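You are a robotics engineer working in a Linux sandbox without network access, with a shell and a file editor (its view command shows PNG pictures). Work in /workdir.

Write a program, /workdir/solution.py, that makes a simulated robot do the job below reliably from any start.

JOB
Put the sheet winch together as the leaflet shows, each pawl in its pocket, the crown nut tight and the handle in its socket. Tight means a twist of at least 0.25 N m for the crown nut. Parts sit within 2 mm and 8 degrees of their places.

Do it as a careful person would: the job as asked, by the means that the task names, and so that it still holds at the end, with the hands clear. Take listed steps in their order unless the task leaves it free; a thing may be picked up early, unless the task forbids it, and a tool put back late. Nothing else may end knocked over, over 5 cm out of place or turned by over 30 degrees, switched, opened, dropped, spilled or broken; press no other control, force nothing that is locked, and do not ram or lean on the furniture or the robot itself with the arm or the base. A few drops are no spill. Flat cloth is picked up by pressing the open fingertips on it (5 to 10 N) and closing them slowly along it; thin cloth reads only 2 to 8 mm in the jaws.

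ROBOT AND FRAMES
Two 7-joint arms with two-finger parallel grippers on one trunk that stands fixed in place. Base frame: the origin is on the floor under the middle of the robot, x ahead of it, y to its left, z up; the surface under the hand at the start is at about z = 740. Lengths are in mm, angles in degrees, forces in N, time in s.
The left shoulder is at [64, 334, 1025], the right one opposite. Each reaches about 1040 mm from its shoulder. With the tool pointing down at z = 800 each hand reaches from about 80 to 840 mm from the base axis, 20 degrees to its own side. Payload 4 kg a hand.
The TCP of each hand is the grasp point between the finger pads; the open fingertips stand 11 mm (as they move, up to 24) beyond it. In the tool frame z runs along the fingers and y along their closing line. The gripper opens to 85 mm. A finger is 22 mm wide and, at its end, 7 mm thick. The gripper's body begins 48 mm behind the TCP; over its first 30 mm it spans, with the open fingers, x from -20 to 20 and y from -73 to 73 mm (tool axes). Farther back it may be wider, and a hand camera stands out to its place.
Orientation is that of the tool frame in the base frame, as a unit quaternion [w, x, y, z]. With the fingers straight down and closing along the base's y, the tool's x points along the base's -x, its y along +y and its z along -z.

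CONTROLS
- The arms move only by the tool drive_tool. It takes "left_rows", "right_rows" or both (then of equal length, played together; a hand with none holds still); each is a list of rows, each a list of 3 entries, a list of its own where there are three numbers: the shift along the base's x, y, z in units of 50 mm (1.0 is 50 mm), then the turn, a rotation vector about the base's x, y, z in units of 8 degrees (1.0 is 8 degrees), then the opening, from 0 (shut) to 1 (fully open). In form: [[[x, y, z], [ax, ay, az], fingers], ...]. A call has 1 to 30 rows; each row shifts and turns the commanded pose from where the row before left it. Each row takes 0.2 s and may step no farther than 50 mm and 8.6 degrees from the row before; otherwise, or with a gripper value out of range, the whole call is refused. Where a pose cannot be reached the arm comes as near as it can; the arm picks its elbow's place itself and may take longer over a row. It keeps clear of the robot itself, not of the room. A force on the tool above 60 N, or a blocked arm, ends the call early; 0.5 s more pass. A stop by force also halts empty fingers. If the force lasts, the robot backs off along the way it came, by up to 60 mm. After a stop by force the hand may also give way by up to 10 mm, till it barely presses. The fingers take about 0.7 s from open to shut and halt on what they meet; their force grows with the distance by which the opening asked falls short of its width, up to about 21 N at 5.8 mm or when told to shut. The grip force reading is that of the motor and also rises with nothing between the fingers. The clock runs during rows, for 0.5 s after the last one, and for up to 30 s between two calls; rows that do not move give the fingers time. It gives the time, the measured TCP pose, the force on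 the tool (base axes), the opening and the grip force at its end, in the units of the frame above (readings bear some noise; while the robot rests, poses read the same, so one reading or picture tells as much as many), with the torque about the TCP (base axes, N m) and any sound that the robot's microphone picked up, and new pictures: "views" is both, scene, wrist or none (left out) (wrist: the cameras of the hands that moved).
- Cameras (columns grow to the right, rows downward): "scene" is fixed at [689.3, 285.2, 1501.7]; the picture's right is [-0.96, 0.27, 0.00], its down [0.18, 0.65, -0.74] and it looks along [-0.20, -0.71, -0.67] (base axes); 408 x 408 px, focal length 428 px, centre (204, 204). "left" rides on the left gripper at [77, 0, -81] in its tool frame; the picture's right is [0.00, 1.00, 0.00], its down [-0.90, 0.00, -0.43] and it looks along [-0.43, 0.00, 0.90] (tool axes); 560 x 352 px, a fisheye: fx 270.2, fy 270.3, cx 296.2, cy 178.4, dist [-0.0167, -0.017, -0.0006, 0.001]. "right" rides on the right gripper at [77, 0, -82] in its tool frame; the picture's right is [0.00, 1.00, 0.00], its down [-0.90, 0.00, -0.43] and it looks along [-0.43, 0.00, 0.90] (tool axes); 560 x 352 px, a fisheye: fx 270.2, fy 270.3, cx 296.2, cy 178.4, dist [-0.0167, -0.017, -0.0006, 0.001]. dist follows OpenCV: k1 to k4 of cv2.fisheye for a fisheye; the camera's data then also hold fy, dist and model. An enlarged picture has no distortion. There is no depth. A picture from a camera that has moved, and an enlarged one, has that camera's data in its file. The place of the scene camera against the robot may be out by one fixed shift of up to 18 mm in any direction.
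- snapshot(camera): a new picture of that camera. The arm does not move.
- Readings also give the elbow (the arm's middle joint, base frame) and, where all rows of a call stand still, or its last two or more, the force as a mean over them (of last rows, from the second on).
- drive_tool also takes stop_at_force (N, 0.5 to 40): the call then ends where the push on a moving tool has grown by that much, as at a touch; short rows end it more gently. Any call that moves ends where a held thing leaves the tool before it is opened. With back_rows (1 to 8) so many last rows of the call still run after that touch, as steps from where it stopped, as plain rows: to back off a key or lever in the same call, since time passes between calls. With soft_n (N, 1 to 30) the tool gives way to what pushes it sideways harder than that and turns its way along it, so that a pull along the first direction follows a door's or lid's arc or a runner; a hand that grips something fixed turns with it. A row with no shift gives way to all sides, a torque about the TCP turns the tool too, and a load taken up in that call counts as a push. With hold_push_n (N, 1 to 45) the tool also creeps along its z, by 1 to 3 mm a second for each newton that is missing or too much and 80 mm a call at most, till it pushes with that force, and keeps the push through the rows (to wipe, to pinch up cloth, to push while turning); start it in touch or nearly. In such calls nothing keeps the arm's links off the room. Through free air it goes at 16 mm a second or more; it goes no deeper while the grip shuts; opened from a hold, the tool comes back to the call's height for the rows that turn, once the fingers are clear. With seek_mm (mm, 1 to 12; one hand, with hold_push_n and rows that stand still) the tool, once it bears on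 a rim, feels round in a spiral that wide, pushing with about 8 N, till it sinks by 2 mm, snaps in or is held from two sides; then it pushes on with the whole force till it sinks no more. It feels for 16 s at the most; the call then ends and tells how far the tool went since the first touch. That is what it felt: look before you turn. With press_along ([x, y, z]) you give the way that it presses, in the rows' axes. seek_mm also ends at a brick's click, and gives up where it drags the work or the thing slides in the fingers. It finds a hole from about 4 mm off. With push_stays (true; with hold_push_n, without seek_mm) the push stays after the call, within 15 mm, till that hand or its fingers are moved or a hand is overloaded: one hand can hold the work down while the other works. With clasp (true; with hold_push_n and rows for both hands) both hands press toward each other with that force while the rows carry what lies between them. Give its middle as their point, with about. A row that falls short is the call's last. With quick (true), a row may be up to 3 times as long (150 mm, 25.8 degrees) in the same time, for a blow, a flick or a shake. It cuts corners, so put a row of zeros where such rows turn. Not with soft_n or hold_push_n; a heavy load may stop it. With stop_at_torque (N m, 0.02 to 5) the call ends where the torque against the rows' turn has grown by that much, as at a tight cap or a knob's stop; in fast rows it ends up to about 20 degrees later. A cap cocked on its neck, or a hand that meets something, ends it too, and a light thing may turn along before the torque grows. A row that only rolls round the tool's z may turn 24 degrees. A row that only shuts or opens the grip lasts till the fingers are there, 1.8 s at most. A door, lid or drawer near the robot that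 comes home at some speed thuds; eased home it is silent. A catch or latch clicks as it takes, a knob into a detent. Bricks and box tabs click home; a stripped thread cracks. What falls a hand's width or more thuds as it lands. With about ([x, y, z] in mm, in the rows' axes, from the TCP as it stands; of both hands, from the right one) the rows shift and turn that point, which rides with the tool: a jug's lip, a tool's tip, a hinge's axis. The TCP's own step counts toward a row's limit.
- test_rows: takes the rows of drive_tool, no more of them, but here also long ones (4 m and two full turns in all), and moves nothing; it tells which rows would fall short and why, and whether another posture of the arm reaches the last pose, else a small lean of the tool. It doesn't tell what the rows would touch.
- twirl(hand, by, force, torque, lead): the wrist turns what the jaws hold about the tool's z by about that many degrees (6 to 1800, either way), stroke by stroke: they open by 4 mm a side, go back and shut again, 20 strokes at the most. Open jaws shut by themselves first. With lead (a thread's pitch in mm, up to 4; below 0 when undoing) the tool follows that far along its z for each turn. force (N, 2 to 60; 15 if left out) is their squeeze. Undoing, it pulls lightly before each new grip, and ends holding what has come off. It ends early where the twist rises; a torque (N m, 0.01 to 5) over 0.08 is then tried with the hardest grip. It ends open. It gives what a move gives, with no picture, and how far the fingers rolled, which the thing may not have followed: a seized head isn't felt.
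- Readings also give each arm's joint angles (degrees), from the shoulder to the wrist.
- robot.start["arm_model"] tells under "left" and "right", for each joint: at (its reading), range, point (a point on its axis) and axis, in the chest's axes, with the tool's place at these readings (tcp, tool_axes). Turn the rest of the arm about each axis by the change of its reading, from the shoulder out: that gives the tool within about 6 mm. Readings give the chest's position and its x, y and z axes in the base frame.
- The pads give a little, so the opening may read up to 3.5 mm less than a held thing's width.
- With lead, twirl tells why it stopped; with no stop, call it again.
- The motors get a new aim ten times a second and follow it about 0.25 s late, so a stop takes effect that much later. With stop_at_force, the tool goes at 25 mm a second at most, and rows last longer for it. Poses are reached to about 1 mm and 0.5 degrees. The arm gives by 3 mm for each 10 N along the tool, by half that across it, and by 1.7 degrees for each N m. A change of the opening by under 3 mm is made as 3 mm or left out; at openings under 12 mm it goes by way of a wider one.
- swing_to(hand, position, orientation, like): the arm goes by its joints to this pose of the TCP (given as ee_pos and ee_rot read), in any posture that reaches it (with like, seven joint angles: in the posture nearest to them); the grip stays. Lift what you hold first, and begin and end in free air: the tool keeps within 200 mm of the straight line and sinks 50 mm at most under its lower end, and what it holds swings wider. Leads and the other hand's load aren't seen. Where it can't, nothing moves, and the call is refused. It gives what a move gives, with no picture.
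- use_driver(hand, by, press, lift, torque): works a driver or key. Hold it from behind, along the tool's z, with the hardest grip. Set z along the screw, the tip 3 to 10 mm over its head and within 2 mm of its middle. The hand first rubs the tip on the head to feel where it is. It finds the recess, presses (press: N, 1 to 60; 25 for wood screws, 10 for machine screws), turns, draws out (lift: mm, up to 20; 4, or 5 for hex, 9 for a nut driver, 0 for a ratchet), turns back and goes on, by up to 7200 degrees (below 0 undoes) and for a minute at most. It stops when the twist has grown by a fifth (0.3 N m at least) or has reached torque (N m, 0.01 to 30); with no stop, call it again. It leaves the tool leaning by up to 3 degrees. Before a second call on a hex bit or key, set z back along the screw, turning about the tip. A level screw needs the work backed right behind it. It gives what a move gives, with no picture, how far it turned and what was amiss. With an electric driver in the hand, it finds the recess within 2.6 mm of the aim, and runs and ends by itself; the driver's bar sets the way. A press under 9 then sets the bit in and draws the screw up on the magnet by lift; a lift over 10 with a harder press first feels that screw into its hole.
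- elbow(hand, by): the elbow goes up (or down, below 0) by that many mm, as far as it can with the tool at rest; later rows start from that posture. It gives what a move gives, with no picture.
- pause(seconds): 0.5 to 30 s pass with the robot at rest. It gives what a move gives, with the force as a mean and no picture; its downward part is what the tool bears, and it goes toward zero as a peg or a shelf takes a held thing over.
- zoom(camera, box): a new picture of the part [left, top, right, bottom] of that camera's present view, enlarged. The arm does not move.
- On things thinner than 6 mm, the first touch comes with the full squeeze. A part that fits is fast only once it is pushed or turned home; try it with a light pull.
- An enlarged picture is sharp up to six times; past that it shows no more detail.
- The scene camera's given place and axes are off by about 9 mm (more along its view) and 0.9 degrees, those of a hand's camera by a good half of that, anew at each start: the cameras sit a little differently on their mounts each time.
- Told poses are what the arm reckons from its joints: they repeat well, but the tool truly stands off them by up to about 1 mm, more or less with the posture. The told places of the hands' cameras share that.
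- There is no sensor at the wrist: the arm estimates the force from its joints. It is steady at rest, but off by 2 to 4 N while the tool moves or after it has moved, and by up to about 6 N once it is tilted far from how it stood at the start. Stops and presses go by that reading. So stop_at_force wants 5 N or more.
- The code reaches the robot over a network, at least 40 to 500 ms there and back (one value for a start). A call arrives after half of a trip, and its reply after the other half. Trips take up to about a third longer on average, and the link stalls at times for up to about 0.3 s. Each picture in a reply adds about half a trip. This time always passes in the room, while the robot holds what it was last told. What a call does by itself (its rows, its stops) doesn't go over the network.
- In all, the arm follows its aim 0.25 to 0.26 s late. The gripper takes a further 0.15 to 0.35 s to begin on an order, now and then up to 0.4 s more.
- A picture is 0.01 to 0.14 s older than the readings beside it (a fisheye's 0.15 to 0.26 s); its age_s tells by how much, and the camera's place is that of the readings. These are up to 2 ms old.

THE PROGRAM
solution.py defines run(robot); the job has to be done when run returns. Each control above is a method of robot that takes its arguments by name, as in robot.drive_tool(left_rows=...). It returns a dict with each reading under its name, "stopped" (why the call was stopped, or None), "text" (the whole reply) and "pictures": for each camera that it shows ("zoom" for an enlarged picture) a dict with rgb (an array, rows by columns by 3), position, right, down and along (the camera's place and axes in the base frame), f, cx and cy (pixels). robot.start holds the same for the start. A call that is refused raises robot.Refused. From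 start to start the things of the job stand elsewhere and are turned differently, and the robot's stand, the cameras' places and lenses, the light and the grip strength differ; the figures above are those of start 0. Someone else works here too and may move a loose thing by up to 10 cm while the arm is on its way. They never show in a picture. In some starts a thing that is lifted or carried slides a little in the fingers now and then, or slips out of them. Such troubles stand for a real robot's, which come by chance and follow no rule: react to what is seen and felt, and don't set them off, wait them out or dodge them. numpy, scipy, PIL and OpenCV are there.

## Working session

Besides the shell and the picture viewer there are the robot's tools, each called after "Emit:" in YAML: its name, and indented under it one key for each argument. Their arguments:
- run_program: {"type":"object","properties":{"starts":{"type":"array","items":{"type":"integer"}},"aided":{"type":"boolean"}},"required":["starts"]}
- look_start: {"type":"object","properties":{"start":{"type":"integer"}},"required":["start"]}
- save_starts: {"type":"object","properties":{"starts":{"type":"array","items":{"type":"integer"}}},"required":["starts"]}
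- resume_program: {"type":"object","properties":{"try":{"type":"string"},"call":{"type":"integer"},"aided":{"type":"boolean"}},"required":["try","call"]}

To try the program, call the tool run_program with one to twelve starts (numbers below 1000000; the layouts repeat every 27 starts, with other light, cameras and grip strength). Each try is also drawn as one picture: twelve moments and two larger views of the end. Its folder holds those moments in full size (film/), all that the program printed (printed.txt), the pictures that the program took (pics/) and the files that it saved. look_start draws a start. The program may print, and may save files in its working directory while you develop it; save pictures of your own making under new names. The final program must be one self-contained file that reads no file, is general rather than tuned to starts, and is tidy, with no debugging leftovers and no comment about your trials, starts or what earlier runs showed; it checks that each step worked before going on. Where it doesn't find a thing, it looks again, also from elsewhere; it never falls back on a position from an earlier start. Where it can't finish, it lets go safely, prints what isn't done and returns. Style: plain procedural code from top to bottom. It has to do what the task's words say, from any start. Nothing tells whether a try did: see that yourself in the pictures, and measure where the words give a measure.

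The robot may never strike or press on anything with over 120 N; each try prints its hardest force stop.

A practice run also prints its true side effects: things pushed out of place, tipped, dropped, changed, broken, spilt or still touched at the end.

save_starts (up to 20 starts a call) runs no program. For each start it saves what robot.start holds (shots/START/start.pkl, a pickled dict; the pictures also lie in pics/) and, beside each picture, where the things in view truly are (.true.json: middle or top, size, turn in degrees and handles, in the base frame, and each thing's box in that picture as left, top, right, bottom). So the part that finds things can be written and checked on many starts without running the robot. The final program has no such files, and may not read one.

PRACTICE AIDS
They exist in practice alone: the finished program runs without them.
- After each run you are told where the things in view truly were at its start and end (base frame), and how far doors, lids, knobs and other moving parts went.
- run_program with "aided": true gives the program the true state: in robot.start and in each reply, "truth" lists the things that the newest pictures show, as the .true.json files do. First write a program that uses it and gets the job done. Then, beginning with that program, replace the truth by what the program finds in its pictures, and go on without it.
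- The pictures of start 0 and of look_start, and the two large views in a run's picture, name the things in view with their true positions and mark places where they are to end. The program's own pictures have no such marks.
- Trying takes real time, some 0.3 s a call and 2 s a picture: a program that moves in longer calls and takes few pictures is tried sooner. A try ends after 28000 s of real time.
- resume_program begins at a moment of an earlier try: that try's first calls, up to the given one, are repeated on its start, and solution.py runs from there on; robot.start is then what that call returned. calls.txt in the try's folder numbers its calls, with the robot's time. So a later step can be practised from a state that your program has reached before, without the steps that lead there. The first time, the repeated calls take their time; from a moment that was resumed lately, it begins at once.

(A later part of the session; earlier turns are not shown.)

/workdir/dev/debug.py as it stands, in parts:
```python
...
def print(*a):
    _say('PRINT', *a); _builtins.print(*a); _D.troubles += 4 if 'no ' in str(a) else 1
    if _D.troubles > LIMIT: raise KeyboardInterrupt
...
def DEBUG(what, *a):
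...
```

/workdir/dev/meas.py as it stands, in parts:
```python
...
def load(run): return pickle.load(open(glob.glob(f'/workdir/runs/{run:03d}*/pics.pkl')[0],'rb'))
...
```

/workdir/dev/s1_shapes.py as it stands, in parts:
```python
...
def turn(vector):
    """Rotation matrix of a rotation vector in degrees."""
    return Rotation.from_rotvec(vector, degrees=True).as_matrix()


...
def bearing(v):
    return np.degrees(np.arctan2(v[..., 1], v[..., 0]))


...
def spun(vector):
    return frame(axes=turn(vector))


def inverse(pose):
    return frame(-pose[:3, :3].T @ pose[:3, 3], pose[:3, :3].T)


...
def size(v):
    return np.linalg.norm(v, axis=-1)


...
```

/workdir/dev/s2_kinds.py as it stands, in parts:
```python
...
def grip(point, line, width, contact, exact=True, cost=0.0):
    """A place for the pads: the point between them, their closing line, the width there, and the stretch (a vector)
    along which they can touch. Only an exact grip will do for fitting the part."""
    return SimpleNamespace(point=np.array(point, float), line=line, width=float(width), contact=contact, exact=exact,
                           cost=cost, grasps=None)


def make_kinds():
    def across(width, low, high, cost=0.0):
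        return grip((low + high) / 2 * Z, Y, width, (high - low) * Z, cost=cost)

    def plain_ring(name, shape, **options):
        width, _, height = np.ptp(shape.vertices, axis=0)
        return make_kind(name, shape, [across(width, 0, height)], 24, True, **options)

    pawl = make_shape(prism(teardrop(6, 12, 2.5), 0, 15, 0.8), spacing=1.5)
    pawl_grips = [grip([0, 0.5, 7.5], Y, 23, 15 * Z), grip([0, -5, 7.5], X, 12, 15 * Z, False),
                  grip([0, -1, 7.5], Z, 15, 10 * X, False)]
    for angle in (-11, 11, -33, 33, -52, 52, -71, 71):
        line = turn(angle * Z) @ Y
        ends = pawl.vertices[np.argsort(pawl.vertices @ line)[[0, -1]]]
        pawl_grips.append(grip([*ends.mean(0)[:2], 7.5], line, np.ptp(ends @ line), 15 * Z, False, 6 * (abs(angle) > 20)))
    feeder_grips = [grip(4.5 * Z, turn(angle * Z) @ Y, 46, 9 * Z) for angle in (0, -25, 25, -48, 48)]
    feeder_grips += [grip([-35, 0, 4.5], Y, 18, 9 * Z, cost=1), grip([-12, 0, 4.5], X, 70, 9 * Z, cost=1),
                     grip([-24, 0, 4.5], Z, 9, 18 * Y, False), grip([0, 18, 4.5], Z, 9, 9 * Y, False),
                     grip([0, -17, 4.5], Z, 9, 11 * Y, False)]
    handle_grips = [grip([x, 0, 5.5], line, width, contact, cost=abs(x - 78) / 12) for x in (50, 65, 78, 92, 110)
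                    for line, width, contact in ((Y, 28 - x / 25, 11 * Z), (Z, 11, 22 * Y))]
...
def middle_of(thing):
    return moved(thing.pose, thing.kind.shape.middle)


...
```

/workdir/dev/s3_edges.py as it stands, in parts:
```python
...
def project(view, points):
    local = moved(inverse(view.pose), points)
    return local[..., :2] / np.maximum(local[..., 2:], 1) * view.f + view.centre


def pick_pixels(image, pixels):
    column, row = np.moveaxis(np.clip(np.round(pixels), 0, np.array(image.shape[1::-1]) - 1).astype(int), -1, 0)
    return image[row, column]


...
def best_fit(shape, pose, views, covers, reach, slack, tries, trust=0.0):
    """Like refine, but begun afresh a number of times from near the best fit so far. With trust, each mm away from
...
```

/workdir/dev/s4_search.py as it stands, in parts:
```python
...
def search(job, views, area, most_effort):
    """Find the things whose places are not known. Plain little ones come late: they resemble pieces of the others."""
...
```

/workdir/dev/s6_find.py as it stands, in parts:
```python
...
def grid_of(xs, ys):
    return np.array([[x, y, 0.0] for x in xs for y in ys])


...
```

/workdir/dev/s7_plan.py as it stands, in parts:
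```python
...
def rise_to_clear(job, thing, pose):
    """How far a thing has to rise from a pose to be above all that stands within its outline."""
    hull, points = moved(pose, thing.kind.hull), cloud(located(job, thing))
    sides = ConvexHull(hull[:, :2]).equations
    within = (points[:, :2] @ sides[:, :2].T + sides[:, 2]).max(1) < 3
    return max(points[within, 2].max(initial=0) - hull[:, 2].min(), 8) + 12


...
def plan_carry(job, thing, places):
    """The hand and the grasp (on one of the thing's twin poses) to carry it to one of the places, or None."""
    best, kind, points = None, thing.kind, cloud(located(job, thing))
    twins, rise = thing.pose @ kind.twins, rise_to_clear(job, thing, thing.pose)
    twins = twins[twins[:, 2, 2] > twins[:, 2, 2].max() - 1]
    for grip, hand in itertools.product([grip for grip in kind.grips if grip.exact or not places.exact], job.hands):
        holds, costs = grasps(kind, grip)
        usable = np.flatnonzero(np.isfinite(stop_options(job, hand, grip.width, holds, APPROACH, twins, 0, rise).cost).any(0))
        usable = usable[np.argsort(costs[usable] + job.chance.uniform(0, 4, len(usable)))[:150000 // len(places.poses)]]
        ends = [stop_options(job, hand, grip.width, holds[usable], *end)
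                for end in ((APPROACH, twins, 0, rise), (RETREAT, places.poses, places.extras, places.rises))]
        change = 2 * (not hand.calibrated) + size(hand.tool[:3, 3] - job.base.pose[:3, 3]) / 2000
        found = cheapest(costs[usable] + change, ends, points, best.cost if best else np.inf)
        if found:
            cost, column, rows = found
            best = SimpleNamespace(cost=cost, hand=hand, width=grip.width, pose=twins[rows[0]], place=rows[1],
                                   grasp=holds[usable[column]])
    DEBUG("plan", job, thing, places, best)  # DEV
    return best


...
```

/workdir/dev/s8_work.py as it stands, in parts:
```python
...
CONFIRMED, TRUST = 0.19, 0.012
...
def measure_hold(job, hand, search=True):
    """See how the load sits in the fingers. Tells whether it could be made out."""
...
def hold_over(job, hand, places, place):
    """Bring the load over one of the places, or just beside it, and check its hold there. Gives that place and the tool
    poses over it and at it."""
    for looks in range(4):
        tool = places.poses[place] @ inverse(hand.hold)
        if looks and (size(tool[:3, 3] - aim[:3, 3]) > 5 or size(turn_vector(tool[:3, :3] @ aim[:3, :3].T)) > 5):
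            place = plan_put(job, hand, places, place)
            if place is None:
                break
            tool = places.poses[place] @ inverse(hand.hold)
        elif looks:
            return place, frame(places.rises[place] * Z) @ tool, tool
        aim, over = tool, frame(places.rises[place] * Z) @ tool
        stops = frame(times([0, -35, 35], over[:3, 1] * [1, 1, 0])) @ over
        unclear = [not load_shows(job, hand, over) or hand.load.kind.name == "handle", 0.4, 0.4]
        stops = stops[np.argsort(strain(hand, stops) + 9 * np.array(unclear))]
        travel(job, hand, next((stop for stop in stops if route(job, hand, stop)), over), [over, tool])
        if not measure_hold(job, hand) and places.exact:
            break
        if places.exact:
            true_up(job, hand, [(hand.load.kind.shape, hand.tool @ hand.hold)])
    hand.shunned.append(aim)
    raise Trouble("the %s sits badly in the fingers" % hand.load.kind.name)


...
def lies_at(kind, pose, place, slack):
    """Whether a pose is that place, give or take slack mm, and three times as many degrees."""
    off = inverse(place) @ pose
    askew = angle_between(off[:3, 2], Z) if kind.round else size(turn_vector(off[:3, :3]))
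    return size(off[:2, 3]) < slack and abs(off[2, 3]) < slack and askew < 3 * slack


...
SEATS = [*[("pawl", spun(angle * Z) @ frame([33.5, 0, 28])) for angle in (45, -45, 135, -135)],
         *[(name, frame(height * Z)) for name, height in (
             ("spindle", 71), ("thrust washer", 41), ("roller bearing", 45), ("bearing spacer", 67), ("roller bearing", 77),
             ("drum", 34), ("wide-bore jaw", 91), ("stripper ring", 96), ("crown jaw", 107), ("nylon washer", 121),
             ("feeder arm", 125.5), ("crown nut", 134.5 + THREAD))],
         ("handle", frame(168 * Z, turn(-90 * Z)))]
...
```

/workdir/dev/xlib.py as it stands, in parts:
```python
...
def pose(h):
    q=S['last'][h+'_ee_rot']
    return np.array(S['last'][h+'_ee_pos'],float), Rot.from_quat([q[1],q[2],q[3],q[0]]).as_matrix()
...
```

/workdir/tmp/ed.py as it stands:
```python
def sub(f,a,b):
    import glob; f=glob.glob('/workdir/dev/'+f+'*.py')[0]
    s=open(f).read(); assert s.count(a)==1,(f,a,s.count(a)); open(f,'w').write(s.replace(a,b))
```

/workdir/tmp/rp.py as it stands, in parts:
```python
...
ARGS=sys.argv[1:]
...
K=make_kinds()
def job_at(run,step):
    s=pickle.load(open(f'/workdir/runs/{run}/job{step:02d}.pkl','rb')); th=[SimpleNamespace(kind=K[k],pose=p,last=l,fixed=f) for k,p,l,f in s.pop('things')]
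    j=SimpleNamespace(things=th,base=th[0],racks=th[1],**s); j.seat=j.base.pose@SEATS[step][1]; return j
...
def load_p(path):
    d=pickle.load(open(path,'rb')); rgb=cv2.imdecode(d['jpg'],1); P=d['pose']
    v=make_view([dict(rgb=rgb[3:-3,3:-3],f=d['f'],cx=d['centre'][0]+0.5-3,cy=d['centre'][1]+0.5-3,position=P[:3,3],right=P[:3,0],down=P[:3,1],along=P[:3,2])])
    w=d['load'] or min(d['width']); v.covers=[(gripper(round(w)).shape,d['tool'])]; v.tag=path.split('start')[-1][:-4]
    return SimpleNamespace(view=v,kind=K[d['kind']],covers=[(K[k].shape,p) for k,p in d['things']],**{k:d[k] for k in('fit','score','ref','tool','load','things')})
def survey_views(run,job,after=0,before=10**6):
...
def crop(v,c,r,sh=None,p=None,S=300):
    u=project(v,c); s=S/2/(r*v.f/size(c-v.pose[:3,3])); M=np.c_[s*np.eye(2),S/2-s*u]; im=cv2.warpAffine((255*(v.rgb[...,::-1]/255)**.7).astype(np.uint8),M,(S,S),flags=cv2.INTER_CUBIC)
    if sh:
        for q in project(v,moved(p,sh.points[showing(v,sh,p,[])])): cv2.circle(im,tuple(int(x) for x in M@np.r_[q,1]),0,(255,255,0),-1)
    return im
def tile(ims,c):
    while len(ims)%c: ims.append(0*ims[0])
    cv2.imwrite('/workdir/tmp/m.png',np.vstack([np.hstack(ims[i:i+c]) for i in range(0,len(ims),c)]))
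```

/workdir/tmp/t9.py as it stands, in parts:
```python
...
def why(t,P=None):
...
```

```bash
cd /workdir; grep -E "found|review" runs/021_start55/log.txt | tail -42 | cut -c1-120; cat tmp/t9.py; cat tmp/t11.py; ls runs/021_start55 | head -80
```

```text
 132 c84 t75 found crown nut [817.2 496.9 745.1] up [ 0. -0.  1.] 0.62 0
 133 c84 t75 found wide-bore jaw [404.8 405.  747.2] up [ 0. -0.  1.] 0.62 0
 134 c84 t75 found roller bearing [290.  584.1 750.6] up [-0.  0.  1.] 0.63 0
 136 c84 t75 found roller bearing [600.8 386.2 750.7] up [-0.  0.  1.] 0.59 0
 138 c84 t75 found feeder arm [380.1 546.1 744.3] up [-0.4 -0.   0.9] 0.58 0
 140 c84 t75 found handle [769.5 389.9 758.2] up [-0.  -1.  -0.1] 0.55 0
 141 c84 t75 found spindle [707.3 452.5 796.1] up [-0. -0.  1.] 0.54 0
 149 c84 t75 found nylon washer [399.1 745.9 758.3] up [-0.  0.  1.] 0.58 0
 151 c84 t75 found thrust washer [339.1 800.7 758.8] up [ 0. -0.  1.] 0.53 0
 161 c84 t75 found pawl [658.  605.2 747.2] up [0. 0. 1.] 0.52 0
 162 c84 t75 found pawl [433.9 299.4 747.3] up [-0. -0.  1.] 0.43 0
 163 c84 t75 found pawl [332.6 652.9 747.2] up [-0.  0.  1.] 0.42 0
 164 c84 t75 found pawl [502.8 731.3 747.1] up [0. 0. 1.] 0.41 0
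 443 c208 t369 review roller bearing [600.5 385.8 751.1] up [0. 0. 1.] 0.56 0
 443 c208 t369 review crown jaw [560.8 291.8 746.9] up [-0. -0.  1.] 0.63 0
 444 c208 t369 review crown nut [816.9 496.4 745.6] up [0. 0. 1.] 0.6 0
 508 c272 t414 review thrust washer [338.6 800.7 759.1] up [-0.  0.  1.] 0.65 0
 508 c272 t414 review roller bearing [289.6 584.3 750.5] up [0. 0. 1.] 0.62 0
 509 c272 t414 review bearing spacer [287.3 473.3 744.1] up [-0. -0.  1.] 0.74 0
 509 c272 t414 review roller bearing [600.3 386.  750.6] up [-0.  0.  1.] 0.59 0
 509 c272 t414 review drum [158.4 688.  768.4] up [0. 0. 1.] 0.6 0
 510 c272 t414 review wide-bore jaw [404.4 405.1 747.1] up [-0. -0.  1.] 0.6 0
 511 c272 t414 review stripper ring [681.3 170.1 744.8] up [-0. -0.  1.] 0.63 0
 512 c272 t414 review crown jaw [560.5 291.9 746.2] up [ 0. -0.  1.] 0.65 0
 512 c272 t414 review nylon washer [398.8 746.  758.1] up [0. 0. 1.] 0.68 0
 512 c272 t414 review feeder arm [379.7 546.1 744.2] up [-0.4 -0.   0.9] 0.6 0
 512 c272 t414 review crown nut [816.8 496.7 745. ] up [-0. -0.  1.] 0.59 0
 513 c272 t414 review handle [769.3 389.5 758. ] up [-0.  -1.  -0.1] 0.61 0
 521 c272 t414 found spindle [672.1 520.4 748.5] up [0.3 0.9 0. ] 0.32 1
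 580 c336 t462 review spindle [672.2 520.1 748.5] up [0.3 0.9 0. ] 0.37 0
 580 c336 t462 review thrust washer [338.9 800.8 758.5] up [-0. -0.  1.] 0.64 0
 580 c336 t462 review roller bearing [289.9 584.1 750.7] up [-0. -0.  1.] 0.65 0
 580 c336 t462 review bearing spacer [287.6 473.2 744.5] up [-0. -0.  1.] 0.73 0
 580 c336 t462 review roller bearing [600.3 385.9 750.7] up [-0. -0.  1.] 0.63 0
 581 c336 t462 review drum [158.6 688.1 768.1] up [-0.  0.  1.] 0.65 0
 581 c336 t462 review wide-bore jaw [404.4 404.8 747. ] up [ 0. -0.  1.] 0.65 0
 581 c336 t462 review stripper ring [681.5 170.1 744.7] up [-0. -0.  1.] 0.66 0
 582 c336 t462 review crown jaw [560.6 291.7 746.6] up [-0.  0.  1.] 0.69 0
 582 c336 t462 review nylon washer [398.7 745.9 758.3] up [0. 0. 1.] 0.66 0
 582 c336 t462 review feeder arm [379.8 545.9 744.3] up [-0.4 -0.   0.9] 0.58 0
 583 c336 t462 review crown nut [817.  496.8 745.1] up [ 0. -0.  1.] 0.61 0
 583 c336 t462 review handle [769.4 389.6 758. ] up [-0.  -1.  -0.1] 0.61 0
"why no plan: t9.py world:name ..."
import sys; __name__='x'
exec(open('/workdir/tmp/t6.py').read())
def why(t,P=None):
    kind=t.kind; pts=cloud(located(job,t)); tree=cKDTree(cloud([t])[:-1])
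    print(kind.name,'bench',moved(inverse(job.base.pose),middle_of(t)),'low %.1f'%(moved(t.pose,kind.hull)[:,2].min()-job.table),'x',t.pose[:3,0],'base',job.base.pose[:2,3],[(o.kind.name,int(d)) for o in located(job,t) for d in [tree.query(cloud([o]))[0].min()] if d<40])
    twins=t.pose@kind.twins; twins=twins[twins[:,2,2]>twins[:,2,2].max()-1]
    for g in kind.grips:
        holds,c=grasps(kind,g); out=[]
        for h in job.hands:
          for tag,e in [('',(APPROACH,twins,0,rise_to_clear(job,t,t.pose)))]+([('put',(RETREAT,P.poses,P.extras,P.rises))] if P else []):
            E=stop_options(job,h,g.width,holds,*e); al=np.argwhere(np.isfinite(E.cost)); best=(-99,0)
            for r,cc in al[np.random.permutation(len(al))[:150]]:
                L=moved(inverse(E.tools[r,cc]),pts); L=L[(abs(L[:,:2])<125).all(1)]
                R=np.array([gap([p],L).min(initial=99) for p in E.space]); best=max(best,(R.min(),R.argmin()))
            out.append('%s%s %d room %.1f/%d'%(h.name[0],tag,len(al),*best))
        print('   w',g.width,g.point,len(holds),' | '.join(out))
if ARGS and ':' in ARGS[0]:
  for a in ARGS:
    n,name=a.split(':'); job=world(n)
    for nm,seat in SEATS:
        if nm==name: break
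        t=next((t for t in loose(job) if t.kind.name==nm),None)
        if t: t.pose=job.base.pose@seat; t.fixed=True
    for t in loose(job):
        if t.kind.name==name: why(t,seat_places(job,t,job.base.pose@seat) if 'washer' in name else None)
"dropped parts: every rest of every kind at random spots, half of them against something"
import sys; __name__='x'
exec(open('/workdir/tmp/t6.py').read()); _D.log=open('/workdir/tmp/t11_%s.log'%ARGS[0],'w')
rng=np.random.default_rng(int(ARGS[1])); job=world(ARGS[0]); done=set(); n=0
def step(name,seat,most=6):
    job.seat=seat; t=next(t for t in loose(job) if t.kind.name==name)
    for it in range(most):
        P=seat_places(job,t,seat); b=None if on_top_of(job,t) else plan_carry(job,t,P)
        if b:
            do(t,P,b)
            if P.final[b.place]: return it
            continue
        tree=cKDTree(cloud([t])[:-1])
        for u in [t]+[o for o in loose(job,t) if tree.query(cloud([o]))[0].min()<50]:
            u=on_top_of(job,u) or u; P=free_places(job,u); b=plan_carry(job,u,P)
            if b: do(u,P,b); settle(u); break
        else: break
    return 'FAIL after %d at %s up %s near %s'%(it,moved(inverse(job.base.pose),middle_of(t)),t.pose[2,:3],[(o.kind.name,int(d)) for o in located(job,t) for d in [cKDTree(cloud([t])[:-1]).query(cloud([o]))[0].min()] if d<40])
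for name,seat in SEATS:
    seat=job.base.pose@seat; t=next(t for t in loose(job) if t.kind.name==name)
    for up in t.kind.rests if name not in done else []:
      for close in (0,1):
        tree=cKDTree(cloud(located(job,t)))
        while True:
            t.pose=job.base.pose@frame([rng.uniform(-170,260),rng.uniform(-400,400),0])@spun(rng.uniform(0,360)*Z)@resting(t.kind,[up],[0])[0]; t.fixed=False
            d=tree.query(cloud([t])[:-1:3])[0].min()
            if 1.5<d<(4 if close else 999) and abs(moved(inverse(job.base.pose),middle_of(t))[:2]).max()>75: break
        _say('CASE',name,up); r=step(name,seat); n+=1
        if type(r) is str or r>2: print(ARGS[0][-2:],name,up,close,r,flush=True)
    done.add(name); t.pose=seat; t.fixed=True
print('cases',n)
calls.txt
film
film.png
job00.pkl
job01.pkl
job02.pkl
job03.pkl
job04.pkl
log.txt
p005_pick.pkl
p006_held.pkl
p007_seat.pkl
p008_seat.pkl
p009_pick.pkl
p010_held.pkl
p011_seat.pkl
p012_seat.pkl
p013_pick.pkl
p014_held.pkl
p015_slid.pkl
p016_seat.pkl
p017_seat.pkl
p018_pick.pkl
p019_held.pkl
p020_seat.pkl
p021_seat.pkl
p022_pick.pkl
pics
printed.txt
solution.py
v001_base.jpg
v002_calibrate.jpg
v003_calibrate.jpg
v004_calibrate.jpg
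v005_pick.jpg
v006_held.jpg
v007_seat.jpg
v008_seat.jpg
v009_pick.jpg
v010_held.jpg
v011_seat.jpg
v012_seat.jpg
v013_pick.jpg
v014_held.jpg
v015_slid.jpg
v016_seat.jpg
v017_seat.jpg
v018_pick.jpg
v019_held.jpg
v020_seat.jpg
v021_seat.jpg
v022_pick.jpg
```

```bash
cd /workdir; export OMP_NUM_THREADS=1; cat tmp/t6.py; cat > tmp/t13.py <<'E'
import sys
exec(open('/workdir/tmp/t9.py').read())
job=job_at('021_start55',4)
t=next(t for t in job.things if t.kind.name=='spindle')
views=survey_views('021_start55',job,after=273)
t.pose=None; t.kind.leeway=.1
search(job,views,np.array([672,520,750])+grid_of([-40,0,40],[-40,0,40]),2)
print(inverse(job.base.pose)@t.pose)
why(t)
tile([crop(v,middle_of(t),110,t.kind.shape,t.pose,400) for v in views if pick_pixels(v.seen,project(v,middle_of(t)))][:3],3)
E
python tmp/t13.py
```

```text
import sys; ARGS=sys.argv[1:]; MAIN=__name__=='__main__'; __name__='x'
exec(open('/workdir/tmp/t7.py').read()); print=_builtins.print
def go(h,goal):
    c=route(job,h,goal); DEBUG('route',h,goal,c)
    if c is None: pickle.dump(([(t.kind.name,t.pose) for t in job.things],{k:(v.kind.name if k=='load' and v else v) for k,v in vars(h).items()},goal),open('/workdir/tmp/noroute_%s.pkl'%h.name,'wb'))
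    at(h,goal)
def at(h,goal): h.tool=goal; h.joints[6]=h.roll_sign*posture(h,goal)[3]
def home(h): way=turn(np.sign(h.shoulder[1])*60*Z); return frame(h.shoulder+way@[400,0,75],way@turn(180*X))
def do(t,P,b):
    h=b.hand; at(h,home(h)); h.width=h.opening=opening_for(b.width); go(h,drawn_back(b.pose@b.grasp,APPROACH)); r=rise_to_clear(job,t,t.pose); t.pose=None
    at(h,frame(r*Z)@b.pose@b.grasp); h.load=t; h.hold=inverse(b.grasp); h.opening=0; h.width=b.width; q=P.poses[b.place]@b.grasp
    stops=frame(P.rises[b.place]*Z)@q@frame(times([0,-35,35],Y)); hid=[not in_sight((s@CAMERA)[:3,3],(s@h.hold)[None,:3,3],covers_of(job))[0] for s in stops]; stops=stops[np.argsort(strain(h,stops)+9*np.array(hid)+[0,3,3])]; go(h,next((s for s in stops if route(job,h,s)),stops[0]))
    h.load=None; t.pose=P.poses[b.place]; h.width=h.opening=opening_for(b.width); at(h,drawn_back(q,RETREAT)); go(h,home(h))
def settle(t):
    k=t.kind; e=toppled(k,t.pose[None,2,:3])[0]; R=(k.rests@k.twins[:,:3,:3]).reshape(-1,3); up=R[(R@e).argmax()]
    if angle_between(up,e)>12: up=e
    R=t.pose[:3,:3]@turn(turn_between(up,t.pose[2,:3])); t.pose=frame(np.r_[(middle_of(t)-R@k.shape.middle)[:2],job.table-(k.hull@R[2]).min()],R)
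def step(name,seat,most=4):
    job.seat=seat
    for it in range(most):
        t=next((t for t in loose(job) if t.kind.name==name),None)
        if t is None: return 'missing'
        top=on_top_of(job,t); P=seat_places(job,t,seat); b=None if top else plan_carry(job,t,P)
        if b:
            do(t,P,b)
            if P.final[b.place]: t.pose=seat; t.fixed=True; return it
            continue
        u=top or t; P=free_places(job,u); b=plan_carry(job,u,P)
        if not b: break
        do(u,P,b); settle(u)
    r='FAIL %s at %s up %s'%(name,middle_of(t),t.pose[2,:3]); t.pose=seat; t.fixed=True; return r
if MAIN:
  for n in ARGS:
    job=world(n); print('WORLD',n); job.seat=job.base.pose
    for t in loose(job):
        if abs(moved(t.pose,t.kind.hull)[:,2].min()-job.table)<2.5 and angle_between((t.kind.rests@t.kind.twins[:,:3,:3]).reshape(-1,3),t.pose[2,:3]).min()<8: settle(t)
    for t in loose(job):
        if size(cloud([t])[:,:2]-job.base.pose[:2,3]).min()<70:
            P=free_places(job,t); b=plan_carry(job,t,P); print('  => clear',t.kind.name,bool(b))
            if b: do(t,P,b); settle(t)
    for name,seat in SEATS:
        r=step(name,job.base.pose@seat)
        if r: print('  =>',name,r)Traceback (most recent call last):
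  File "/workdir/tmp/t13.py", line 3, in <module>
    job=job_at('021_start55',4)
        ^^^^^^
NameError: name 'job_at' is not defined
```

```bash
cd /workdir; export OMP_NUM_THREADS=1; cat tmp/t7.py; cat > tmp/t13.py <<'E'
import sys
exec(open('/workdir/tmp/t9.py').read())
exec(open('/workdir/tmp/rp.py').read())
job=job_at('021_start55',4)
t=next(t for t in job.things if t.kind.name=='spindle')
views=survey_views('021_start55',job,after=273)
t.pose=None; t.kind.leeway=.1
search(job,views,np.array([672,520,750])+grid_of([-40,0,40],[-40,0,40]),2)
print(inverse(job.base.pose)@t.pose)
why(t)
tile([crop(v,middle_of(t),110,t.kind.shape,t.pose,400) for v in views if pick_pixels(v.seen,project(v,middle_of(t)))][:3],3)
pickle.dump(t.pose,open('sp55.pkl','wb'))
E
python tmp/t13.py
```

```text
exec(open('/workdir/dev/meas.py').read()); import os; os.chdir('/workdir/tmp'); exec(open('/workdir/dev/debug.py').read()); _D.log=sys.stdout
K=make_kinds()
def world(n):
    if '_' in str(n):
        s=pickle.load(open(sorted(glob.glob(f'/workdir/runs/{n}/job00.pkl'))[-1],'rb')); th=[SimpleNamespace(kind=K[k],pose=p,last=l,fixed=f) for k,p,l,f in s.pop('things')]
        return SimpleNamespace(things=th,base=th[0],racks=th[1],**s)
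    n=int(n)
    st=pickle.load(open(f'/workdir/shots/{n%27}/start.pkl','rb'))
    things=[SimpleNamespace(kind=K[k],pose=p,last=None,fixed=i<3) for i,(k,p) in enumerate(pickle.load(open(f'/workdir/tmp/world_{n}.pkl','rb')))]
    job=SimpleNamespace(hands=[make_hand(st,h) for h in('left','right')],things=things,base=things[0],table=740.,chance=np.random.default_rng(0)); note(job,st)
    for h in job.hands: h.calibrated=True
    return job
if __name__=='__main__':
    job=world(int(sys.argv[1])); k=K['pawl']
    for g in k.grips[:2]:
      holds,c=grasps(k,g)
      seat=job.base.pose@SEATS[int(sys.argv[2])][1]; pts=cloud([job.base]); sp=hand_space(g.width,g.width+10,65)
      for h,cc in zip(holds,c):
        t=seat@h
        rooms=np.array([gap([p],moved(inverse(t),pts)).min() for p in sp])
        if rooms[:12].min()>float(sys.argv[3]):
            print(g.width,'z',h[:3,2].round(2),'x',h[:3,0].round(1),'at',h[:3,3],'c%.1f'%cc,'rooms',rooms.round(0).clip(-20,20).astype(int),*['%s %.1f/%d'%(H.name[0],np.min([spare(H,q) for q in (t,t@BACK)]),np.min([spare(H,q) for q in (t,t@BACK)],0).argmin()) for H in job.hands])
   7 c0 t0 found spindle [672.2 520.1 748.4] up [-0.9  0.3  0. ] 0.37 1
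[[  -0.2   -0.7    0.7  109.7]
 [   0.3    0.7    0.7 -112.5]
 [  -0.9    0.3    0.     6.6]
 [   0.     0.     0.     1. ]]
spindle bench [143.5 -77.8   8.5] low -0.4 x [-0.3  0.  -0.9] base [515.7 473.8] [('racks', 13)]
   w 20.0 [ 0.  0. 86.] 3148 l 0 room -99.0/0 | r 0 room -99.0/0
```

View /workdir/tmp/m.png

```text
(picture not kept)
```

```bash
cd /workdir; grep -h -E "plan spindle|plan handle" runs/019*/log.txt runs/021*/log.txt | cut -c1-170; grep -h -A12 "STEP 16" runs/021_start56/log.txt | cut -c1-150; cat shots/0/pics/000_scene.true.json | python -c "
import json,sys
d=json.load(sys.stdin)
for t in (d if isinstance(d,list) else d.get('things',d)):
    s=json.dumps(t)
    if 'spindle' in s or 'handle' in s: print(s[:500])"
```

```text
 650 c266 t447 plan spindle right cost 1.51 w 20.0 lean 10 10 hold [ 6.5  0.  56.8] at [ 488.8 -675.7  852.8] to [ 508.8 -482.1  810.7] [ 0. -0.  1.]
1278 c519 t1113 plan handle right cost 0.87 w 24.4 lean 1 5 hold [ 12.9   0.  -10.6] at [ 619.4 -555.8  769.3] to [ 508.8 -482.1  907.7] [ 0. -0.  1.]
 478 c198 t351 plan spindle right cost 1.81 w 20.0 lean 14 14 hold [ 9.7  0.  57.6] at [ 766.4 -235.   852.9] to [650.  -80.7 809.7] [-0.  0.  1.]
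1068 c407 t974 plan handle right cost 0.9 w 24.4 lean 0 5 hold [ 12.9   0.  -10.6] at [ 578.3 -326.6  768.3] to [650.  -80.7 906.7] [ 0. -0.  1.]
1095 c424 t1004 plan handle right cost 8.64 w 11.0 lean 3 89 hold [ 15.3 -26.5  17.5] at [ 653.8 -301.5  768.4] to [650.  -80.7 906.7] [0. 0. 1.]
1124 c437 t1035 plan handle right cost 0.57 w 24.4 lean 0 0 hold [ 15.3   0.  -16.4] at [559.9 -81.  922.9] to [650.  -80.7 906.7] [ 0. -0.  1.]
 544 c212 t383 plan spindle right cost 1.93 w 20.0 lean 9 10 hold [-6.5  0.  56.8] at [ 767.6 -179.5  853. ] to [650.9 -29.3 810.7] [-0. -0.  1.]
1227 c456 t1101 plan handle right cost 1.4 w 24.4 lean 4 9 hold [ 10.5   0.  -11.6] at [608.2 123.4 769.1] to [650.9 -29.3 907.7] [-0.  0.  1.]
 627 c243 t465 plan spindle right cost 2.51 w 20.0 lean 15 15 hold [-9.7  0.  57.6] at [766.4 -84.2 855.2] to [651.   69.3 811.3] [ 0. -0.  1.]
1256 c480 t1152 plan handle left cost 1.18 w 24.4 lean 9 14 hold [  7.9   0.  -12.4] at [ 578.9 -100.6  770.2] to [651.   69.3 908.3] [-0.  0.  1.]
1346 c513 t1228 plan handle right cost 12.29 w 11.0 lean 35 90 hold [ 21.6 -26.5  40.4] at [692.6  -0.1 796.2] to [651.   69.3 908.3] [-0.  0.  1.]
1387 c529 t1282 plan handle right cost 0.72 w 24.4 lean 7 7 hold [ 18.6   0.  -14.1] at [586.9   4.3 924.1] to [651.   69.3 908.3] [-0.  0.  1.]
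1043 c384 t729 plan spindle right cost 2.19 w 20.0 lean 10 9 hold [-6.5  0.  56.8] at [ 766.1 -179.2  853. ] to [649.6 -29.2 810.1] [-0. -0.  1.]
1717 c610 t1430 plan handle right cost 8.88 w 11.0 lean 10 89 hold [ 15.1 -26.5  17.3] at [ 753.  -346.6  779.9] to [649.6 -29.2 907.1] [0. 0. 1.]
1754 c625 t1473 plan handle right cost 0.58 w 24.4 lean 0 0 hold [ 15.3   0.  -16.4] at [559.9 -29.1 922.8] to [649.6 -29.2 907.1] [ 0. -0.  1.]
1784 c644 t1511 plan handle right cost 8.63 w 11.0 lean 5 89 hold [ 15.2 -26.5  16.2] at [ 545.5 -130.1  769.4] to [649.6 -29.2 907.1] [0. 0. 1.]
1827 c663 t1556 plan handle right cost 0.58 w 24.4 lean 0 0 hold [ 15.3   0.  -16.4] at [559.6 -29.2 923.5] to [649.6 -29.2 907.1] [ 0. -0.  1.]
1906 c736 t1624 plan handle left cost 8.78 w 11.0 lean 3 89 hold [ 15.3 -26.5  17.5] at [532.4  50.1 769.2] to [649.6 -29.2 907.1] [0. 0. 1.]
1938 c750 t1665 plan handle right cost 1.01 w 24.4 lean 5 4 hold [ 17.6   0.  -14.9] at [585.   34.8 923.3] to [649.6 -29.2 907.1] [ 0. -0.  1.]
 734 c236 t567 plan spindle left cost 1.64 w 20.0 lean 10 9 hold [ 6.5  0.  56.8] at [739.9 414.6 853.7] to [550.6 438.9 811.3] [ 0. -0.  1.]
1439 c465 t1336 plan handle left cost 0.98 w 24.4 lean 0 5 hold [ 12.9   0.  -10.6] at [709.4 219.  769.9] to [550.6 438.9 908.3] [0. 0. 1.]
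1510 c492 t1405 plan handle left cost 0.95 w 24.4 lean 1 10 hold [ 10.5   0.  -14.6] at [615.8 374.3 923.4] to [550.6 438.9 908.3] [0. 0. 1.]
 402 c185 t326 plan spindle left cost 1.58 w 20.0 lean 10 9 hold [ 6.5  0.  56.8] at [705.6 456.3 853.1] to [515.7 473.8 810.9] [ 0. -0.  1.]
 418 c198 t319 plan spindle left cost 1.77 w 20.0 lean 15 15 hold [ 9.7  0.  57.6] at [773.5 386.7 854.3] to [586.4 403.8 810.9] [-0.  0.  1.]
1091 c420 t904 plan handle left cost 1.9 w 24.88 lean 15 10 hold [ 3.9  0.  -8.4] at [825.1 257.3 770.9] to [586.4 403.8 907.9] [-0.  0.  1.]
 948 c328 t777 plan spindle right cost 1.69 w 20.0 lean 7 7 hold [-4.9  0.  57. ] at [ 768.3 -279.   852.8] to [ 650.5 -129.4  810. ] [ 0. -0.  1.]
 459 c210 t368 plan spindle right cost 1.81 w 20.0 lean 14 14 hold [ 9.7  0.  57.6] at [ 766.8 -235.8  854.8] to [650.2 -81.6 811. ] [-0. -0.  1.]
1456 c655 t1285 plan handle right cost 0.93 w 24.88 lean 0 5 hold [ 1.   0.  -9.6] at [ 640.5 -414.2  770.8] to [650.2 -81.6 908. ] [0. 0. 1.]
 453 c188 t373 plan spindle right cost 2.19 w 20.0 lean 9 9 hold [-6.5  0.  56.8] at [ 766.2 -179.5  852.6] to [649.7 -29.4 810.4] [0. 0. 1.]
1335 c476 t1215 plan handle right cost 9.5 w 11.0 lean 5 89 hold [  3.3 -26.5  17.2] at [ 576.6 -210.7  769.4] to [649.7 -29.4 907.4] [0. 0. 1.]
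1385 c494 t1258 plan handle right cost 0.71 w 24.88 lean 0 0 hold [  3.3   0.  -16.4] at [571.5 -29.6 923.1] to [649.7 -29.4 907.4] [ 0. -0.  1.]
 998 c507 t949 plan spindle right cost 1.77 w 20.0 lean 7 7 hold [-4.9  0.  57. ] at [ 767.  -281.3  854. ] to [ 649.4 -130.9  811.6] [ 0. -0.  1.]
1681 c725 t1585 plan handle right cost 1.49 w 24.88 lean 0 5 hold [ 1.   0.  -9.6] at [ 543.8 -311.3  770.6] to [ 649.4 -130.9  908.6] [0. 0. 1.]
1088 c420 t904 STEP 16 handle 391
1091 c420 t904 plan handle left cost 1.9 w 24.88 lean 15 10 hold [ 3.9  0.  -8.4] at [825.1 257.3 770.9] to [586.4 403.8 907.9] [-0.  0.  1.]
1096 c423 t911 v085 pick handle 0.58 [-0.7 -0.4 -0.1] [ 1.1 -0.8  0.1]
1101 c425 t918 grip 25.5 24.88 [0.2 0.4 0.4]
1113 c430 t930 v086 held handle 0.36 [0.4 0.5 0.2] [-0.1  0.6 -0. ]
1115 c431 t930 v087 slid handle 0.36 [ 1.4  0.4 -0. ] [-0.4  2.6 -0. ]
1117 c432 t930 align [-0.  -0.4  0.1] 0.46
1123 c434 t936 v088 held handle 0.4 [ 0.1 -0.2  0.6] [ 0.1  1.4 -0. ]
1125 c435 t936 v089 slid handle 0.39 [ 0.7 -0.9  0.5] [0.9 1.9 0. ]
1125 c435 t936 lowered [-0.6 -0.5  1.2]
1129 c438 t941 v090 seat handle 0.39 [-0.1 -0.5 -1.3] [-0.1  0.3 -0. ]
1132 c440 t946 PRINT The winch is together.
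{"name": "winch spindle", "centre": [488.0, -672.0, 796.0], "size": [20.0, 20.0, 97.0], "yaw": -135.0, "tilt": 0, "foot_top_z": [748.0, 845.0], "box": [169, 140, 177, 163]}
{"name": "winch handle", "centre": [614.0, -566.0, 781.0], "size": [178.0, 28.0, 96.0], "yaw": 57.0, "tilt": 6, "foot_top_z": [723.0, 838.0], "box": [114, 175, 153, 226]}
```

```bash
cd /workdir; export OMP_NUM_THREADS=1; cat > tmp/e.py <<'E'
exec(open('/workdir/tmp/ed.py').read())
sub('s7','''    twins, rise = thing.pose @ kind.twins, rise_to_clear(job, thing, thing.pose)
    twins = twins[twins[:, 2, 2] > twins[:, 2, 2].max() - 1]
''','''    twins = thing.pose @ spun(kind.round * bearing(thing.pose[2]) * Z) @ kind.twins
    twins, rise = twins[twins[:, 2, 2] > twins[:, 2, 2].max() - 1], rise_to_clear(job, thing, thing.pose)
''')
sub('s2','''    pawl_grips = [grip([0, 0.5, 7.5], Y, 23, 15 * Z), grip([0, -5, 7.5], X, 12, 15 * Z, False),
                  grip([0, -1, 7.5], Z, 15, 10 * X, False)]
    for angle in (-11, 11, -33, 33, -52, 52, -71, 71):
''','''    pawl_grips = [grip([0, 0.5, 7.5], turn(angle * Z) @ Y, 23, 15 * Z, angle == 0) for angle in (0, -11, 11)]
    pawl_grips += [grip([0, -5, 7.5], X, 12, 15 * Z, False), grip([0, -1, 7.5], Z, 15, 10 * X, False)]
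    for angle in (-33, 33, -52, 52, -71, 71):
''')
sub('s8','''            measure_hold(job, hand)
        DEBUG("lowered"''','''            measure_hold(job, hand, False)
        DEBUG("lowered"''')
E
python tmp/e.py; cat tmp/b1.py; (time python tmp/t11.py 021_start55 1) 2>&1 | tail -20 & (time python tmp/t11.py 021_start57 2) 2>&1 | tail -20; wait
```

```text
"seat check: true vs empty seat, for score variants"
exec(open('/workdir/tmp/rp.py').read()); DEBUG=lambda *a:None
src=open('/workdir/dev/s3_edges.py').read().replace("    return fitted, np.sort(","    global LAST; LAST=np.sort(found@facing/(length@facing+min(shape.radius/3,18))),found.sum()/(length.sum()+shape.radius)\n    return fitted, np.sort("); exec(src)
B2=make_shape(lathe((16.6, 0), (19.9, 0), (20.5, 0.7),(20.5,3),(19.7,3),(19.7,19),(20.5,19), (20.5, 21.3), (19.9, 22), (16.6, 22), (16.1, 21.4),(16.1, 0.6), (16.6, 0)))
def sc(sh,seat,views,covers):
    p,s=best_fit(sh,seat,views,covers,1+sh.radius/30,(0.5,0.5,1.5,2,2,2),6,TRUST); 
    if not refine(sh,p,views,covers,.5,[.1]*6)[1]: return 0,0
    return s,LAST[1]
R={}
for run in sorted(glob.glob('/workdir/runs/'+ARGS[0])):
    job=job_at(run.split('/')[-1],0)
    for f in sorted(glob.glob(run+'/p*_seat.pkl')):
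        P=load_p(f); n=min(range(17),key=lambda n:size((job.base.pose@SEATS[n][1]-P.ref)[:3,3])+99*(SEATS[n][0]!=P.kind.name))
        cov=[(K[k].shape,p) for k,p in P.things if not np.allclose(p,P.ref)]
        for m,c,key in ((n,cov,0),(n+1,cov+[(P.kind.shape,P.ref)],1)):
            if m<17:
                name=SEATS[m][0]; seat=P.ref if m==n else job.base.pose@SEATS[m][1]
                R.setdefault(name,[[],[]])[key].append(sc(K[name].shape,seat,[P.view],c))
                if name=='roller bearing': R.setdefault('B2',[[],[]])[key].append(sc(B2,seat,[P.view],c))
for n,(a,b) in R.items():
    a,b=(100*np.array(a)).astype(int),(100*np.array(b)).astype(int)
    print(n[:8],len(a),'worst2',np.sort(a[:,0])[:5],np.sort(b[:,0])[-3:],'mean',np.sort(a[:,1])[:5],np.sort(b[:,1])[-3:])
Traceback (most recent call last):
  File "/workdir/tmp/t11.py", line 20, in <module>
    seat=job.base.pose@seat; t=next(t for t in loose(job) if t.kind.name==name)
                               ~~~~^^^^^^^^^^^^^^^^^^^^^^^^^^^^^^^^^^^^^^^^^^^^
StopIteration

real	0m31.652s
user	0m31.016s
sys	0m0.356s
55 pawl [ 1.  -0.2 -0. ] 1 FAIL after 1 at [ 237.9 -150.5    4.8] up [ 1.  -0.2  0. ] near [('leaflet', 2)]
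55 nylon washer [-0. -0.  1.] 1 FAIL after 0 at [ 166.9 -258.1    1.9] up [-0.  0.  1.] near [('racks', 2)]
cases 76

real	5m46.602s
user	5m43.634s
sys	0m2.579s
```

```bash
cd /workdir; export OMP_NUM_THREADS=1; (time python tmp/b1.py '021*') 2>&1 | tail -20; cat tmp/b2.py
```

```text
pawl 41 worst2 [0 0 0 0 0] [ 4  5 29] mean [0 0 0 0 0] [14 29 36]
spindle 5 worst2 [42 44 56 60 70] [ 1 15 16] mean [49 49 57 60 69] [ 8 20 31]
thrust w 5 worst2 [37 40 49 52 54] [ 7  7 12] mean [43 44 52 52 60] [ 6  7 14]
roller b 14 worst2 [20 21 22 23 23] [ 7 13 21] mean [28 28 29 29 30] [16 23 30]
B2 14 worst2 [18 19 20 21 21] [ 7 14 21] mean [25 27 27 27 29] [17 23 30]
bearing  5 worst2 [29 51 58 61 68] [ 6  8 10] mean [36 56 58 62 73] [10 15 16]
drum 4 worst2 [46 47 55 56] [2 3 9] mean [51 52 57 59] [ 5  7 11]
wide-bor 4 worst2 [46 52 60 73] [ 4  4 15] mean [55 59 66 74] [ 9 10 19]
stripper 4 worst2 [66 67 70 78] [12 16 17] mean [70 70 72 79] [13 17 23]
crown ja 4 worst2 [39 45 52 60] [18 19 26] mean [50 53 57 67] [21 22 29]
nylon wa 4 worst2 [69 70 71 74] [33 37 50] mean [70 72 72 76] [36 46 52]
feeder a 4 worst2 [45 65 66 76] [16 38 39] mean [50 66 67 76] [17 47 48]
crown nu 8 worst2 [54 57 58 61 64] [25 27 38] mean [54 59 60 62 65] [30 31 39]
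handle 4 worst2 [34 38 39 49] [ 0  3 14] mean [51 54 58 63] [ 7  7 14]

real	0m29.298s
user	0m28.943s
sys	0m0.580s
"measure_hold on saved pictures: nominal ghosts, and recovery from a slide"
exec(open('/workdir/tmp/rp.py').read()); DEBUG=lambda *a:None
rng=np.random.default_rng(0); R={}
for f in sorted(glob.glob('/workdir/runs/'+ARGS[0]+'/p*_held.pkl')):
    P=load_p(f); g=f.replace('%03d_held'%int(f[-12:-9]),'%03d_slid'%(int(f[-12:-9])+1)); W=load_p(g).view if os.path.exists(g) else P.view
    base=[p for k,p in P.things if k=='base'][0]
    if P.ref[2,3]-base[2,3]<dict(pawl=35,spindle=90).get(P.kind.name,170): continue
    job=SimpleNamespace(things=[SimpleNamespace(kind=K[k],pose=p) for k,p in P.things]); o=[]
    for amp in (0,6):
        Q=[W,P.view]; look=lambda *a:Q.pop(); pad=frame((finger_reach(P.load)-5)*Z); d=unit((P.tool[2,:3]+.4*rng.normal(size=3))*[1,0,1])
        slide=pad@frame(amp*d,turn(rng.normal()*amp*Y))@inverse(pad)
        h=SimpleNamespace(load=SimpleNamespace(kind=P.kind),tool=P.tool,hold=slide@inverse(P.tool)@P.ref,grip_width=P.load)
        ok=measure_hold(job,h); p=P.tool@h.hold; o.append(size(moved(p,P.kind.shape.middle)-moved(P.fit,P.kind.shape.middle)) if ok else 99)
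    R.setdefault(P.kind.name,[]).append(o+[slack_in_grip(h,P.fit)])
    if o[0]>1.5: print(P.view.tag,P.kind.name,round(P.score,2),round(o[0],1))
for n,v in R.items(): v=np.array(v); print(n[:8],len(v),'slide errors',v[v[:,1]>1.5,1],'slack',v[:,2].max().round(1))
```

```bash
cd /workdir; export OMP_NUM_THREADS=1; cat > tmp/b1.py <<'E'
"seat check: true vs empty seat"
exec(open('/workdir/tmp/rp.py').read()); DEBUG=lambda *a:None
def sc(k,seat,views,covers):
    p,s=best_fit(k.shape,seat,views,covers,1+k.shape.radius/30,(0.5,0.5,1.5,2,2,2),6,TRUST); 
    return s*lies_at(k,p,seat,2.3),(p-seat)[2,3]
R={}
for run in sorted(sum((glob.glob('/workdir/runs/'+a) for a in ARGS),[])):
    job=job_at(run.split('/')[-1],0)
    for f in sorted(glob.glob(run+'/p*_seat.pkl')):
        P=load_p(f); n=min(range(17),key=lambda n:size((job.base.pose@SEATS[n][1]-P.ref)[:3,3])+99*(SEATS[n][0]!=P.kind.name))
        cov=[(K[k].shape,p) for k,p in P.things if not np.allclose(p,P.ref)]
        for m,c,key in ((n,cov,0),(n+1,cov+[(P.kind.shape,P.ref)],1)):
            if m<17:
                name=SEATS[m][0]; seat=P.ref if m==n else job.base.pose@SEATS[m][1]
                R.setdefault(name,[[],[]])[key].append(sc(K[name],seat,[P.view],c))
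for n,(a,b) in R.items():
    a=np.array(a); print(n[:8],len(a),(100*np.sort(a[a[:,0]>0,0])[:5]).astype(int),'dz',a[:,1].min().round(1),a[:,1].max().round(1),'empty',['%d/%.1f'%(100*s,z) for s,z in sorted(b)[-4:]])
E
python tmp/b1.py '021*' '019*'
```

```text
pawl 41 [ 0 18 19 26 28] dz -1.1 0.7 empty ['2/1.0', '2/0.1', '4/-0.8', '5/-1.1']
spindle 5 [42 44 56 60 70] dz -0.3 0.1 empty ['1/0.4', '1/0.7', '1/0.0', '15/-0.1']
thrust w 5 [37 40 49 52 54] dz -0.4 -0.1 empty ['1/-0.4', '7/-0.1', '7/-0.1', '12/-0.0']
roller b 14 [20 21 22 23 23] dz -0.7 1.1 empty ['6/-0.2', '7/1.0', '13/-0.4', '21/-0.9']
bearing  5 [29 51 58 61 68] dz -0.3 0.3 empty ['6/-0.3', '6/-0.7', '8/-0.7', '10/-0.7']
drum 4 [46 47 55 56] dz -0.3 0.3 empty ['2/-0.7', '2/-0.0', '3/0.2', '9/-0.3']
wide-bor 4 [46 52 60 73] dz -0.9 -0.2 empty ['2/0.3', '4/0.5', '4/0.2', '15/0.5']
stripper 4 [66 67 70 78] dz -0.9 -0.4 empty ['9/-0.5', '12/-2.3', '16/-0.3', '17/-0.5']
crown ja 4 [39 45 52 60] dz -0.7 -0.4 empty ['0/-3.4', '18/-0.9', '19/-2.0', '26/-2.2']
nylon wa 4 [69 70 71 74] dz -0.0 0.4 empty ['32/-0.7', '33/-1.1', '37/-1.6', '50/-2.1']
feeder a 4 [45 65 66 76] dz -0.0 0.9 empty ['0/-2.6', '0/-2.4', '11/0.5', '16/0.7']
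crown nu 8 [54 57 58 61 64] dz -1.4 -0.2 empty ['0/-7.5', '0/-2.3', '4/0.3', '27/-2.0']
handle 4 [34 38 39 49] dz -1.5 -1.0 empty ['0/-0.2', '0/-0.2', '0/-0.7', '3/0.1']
```

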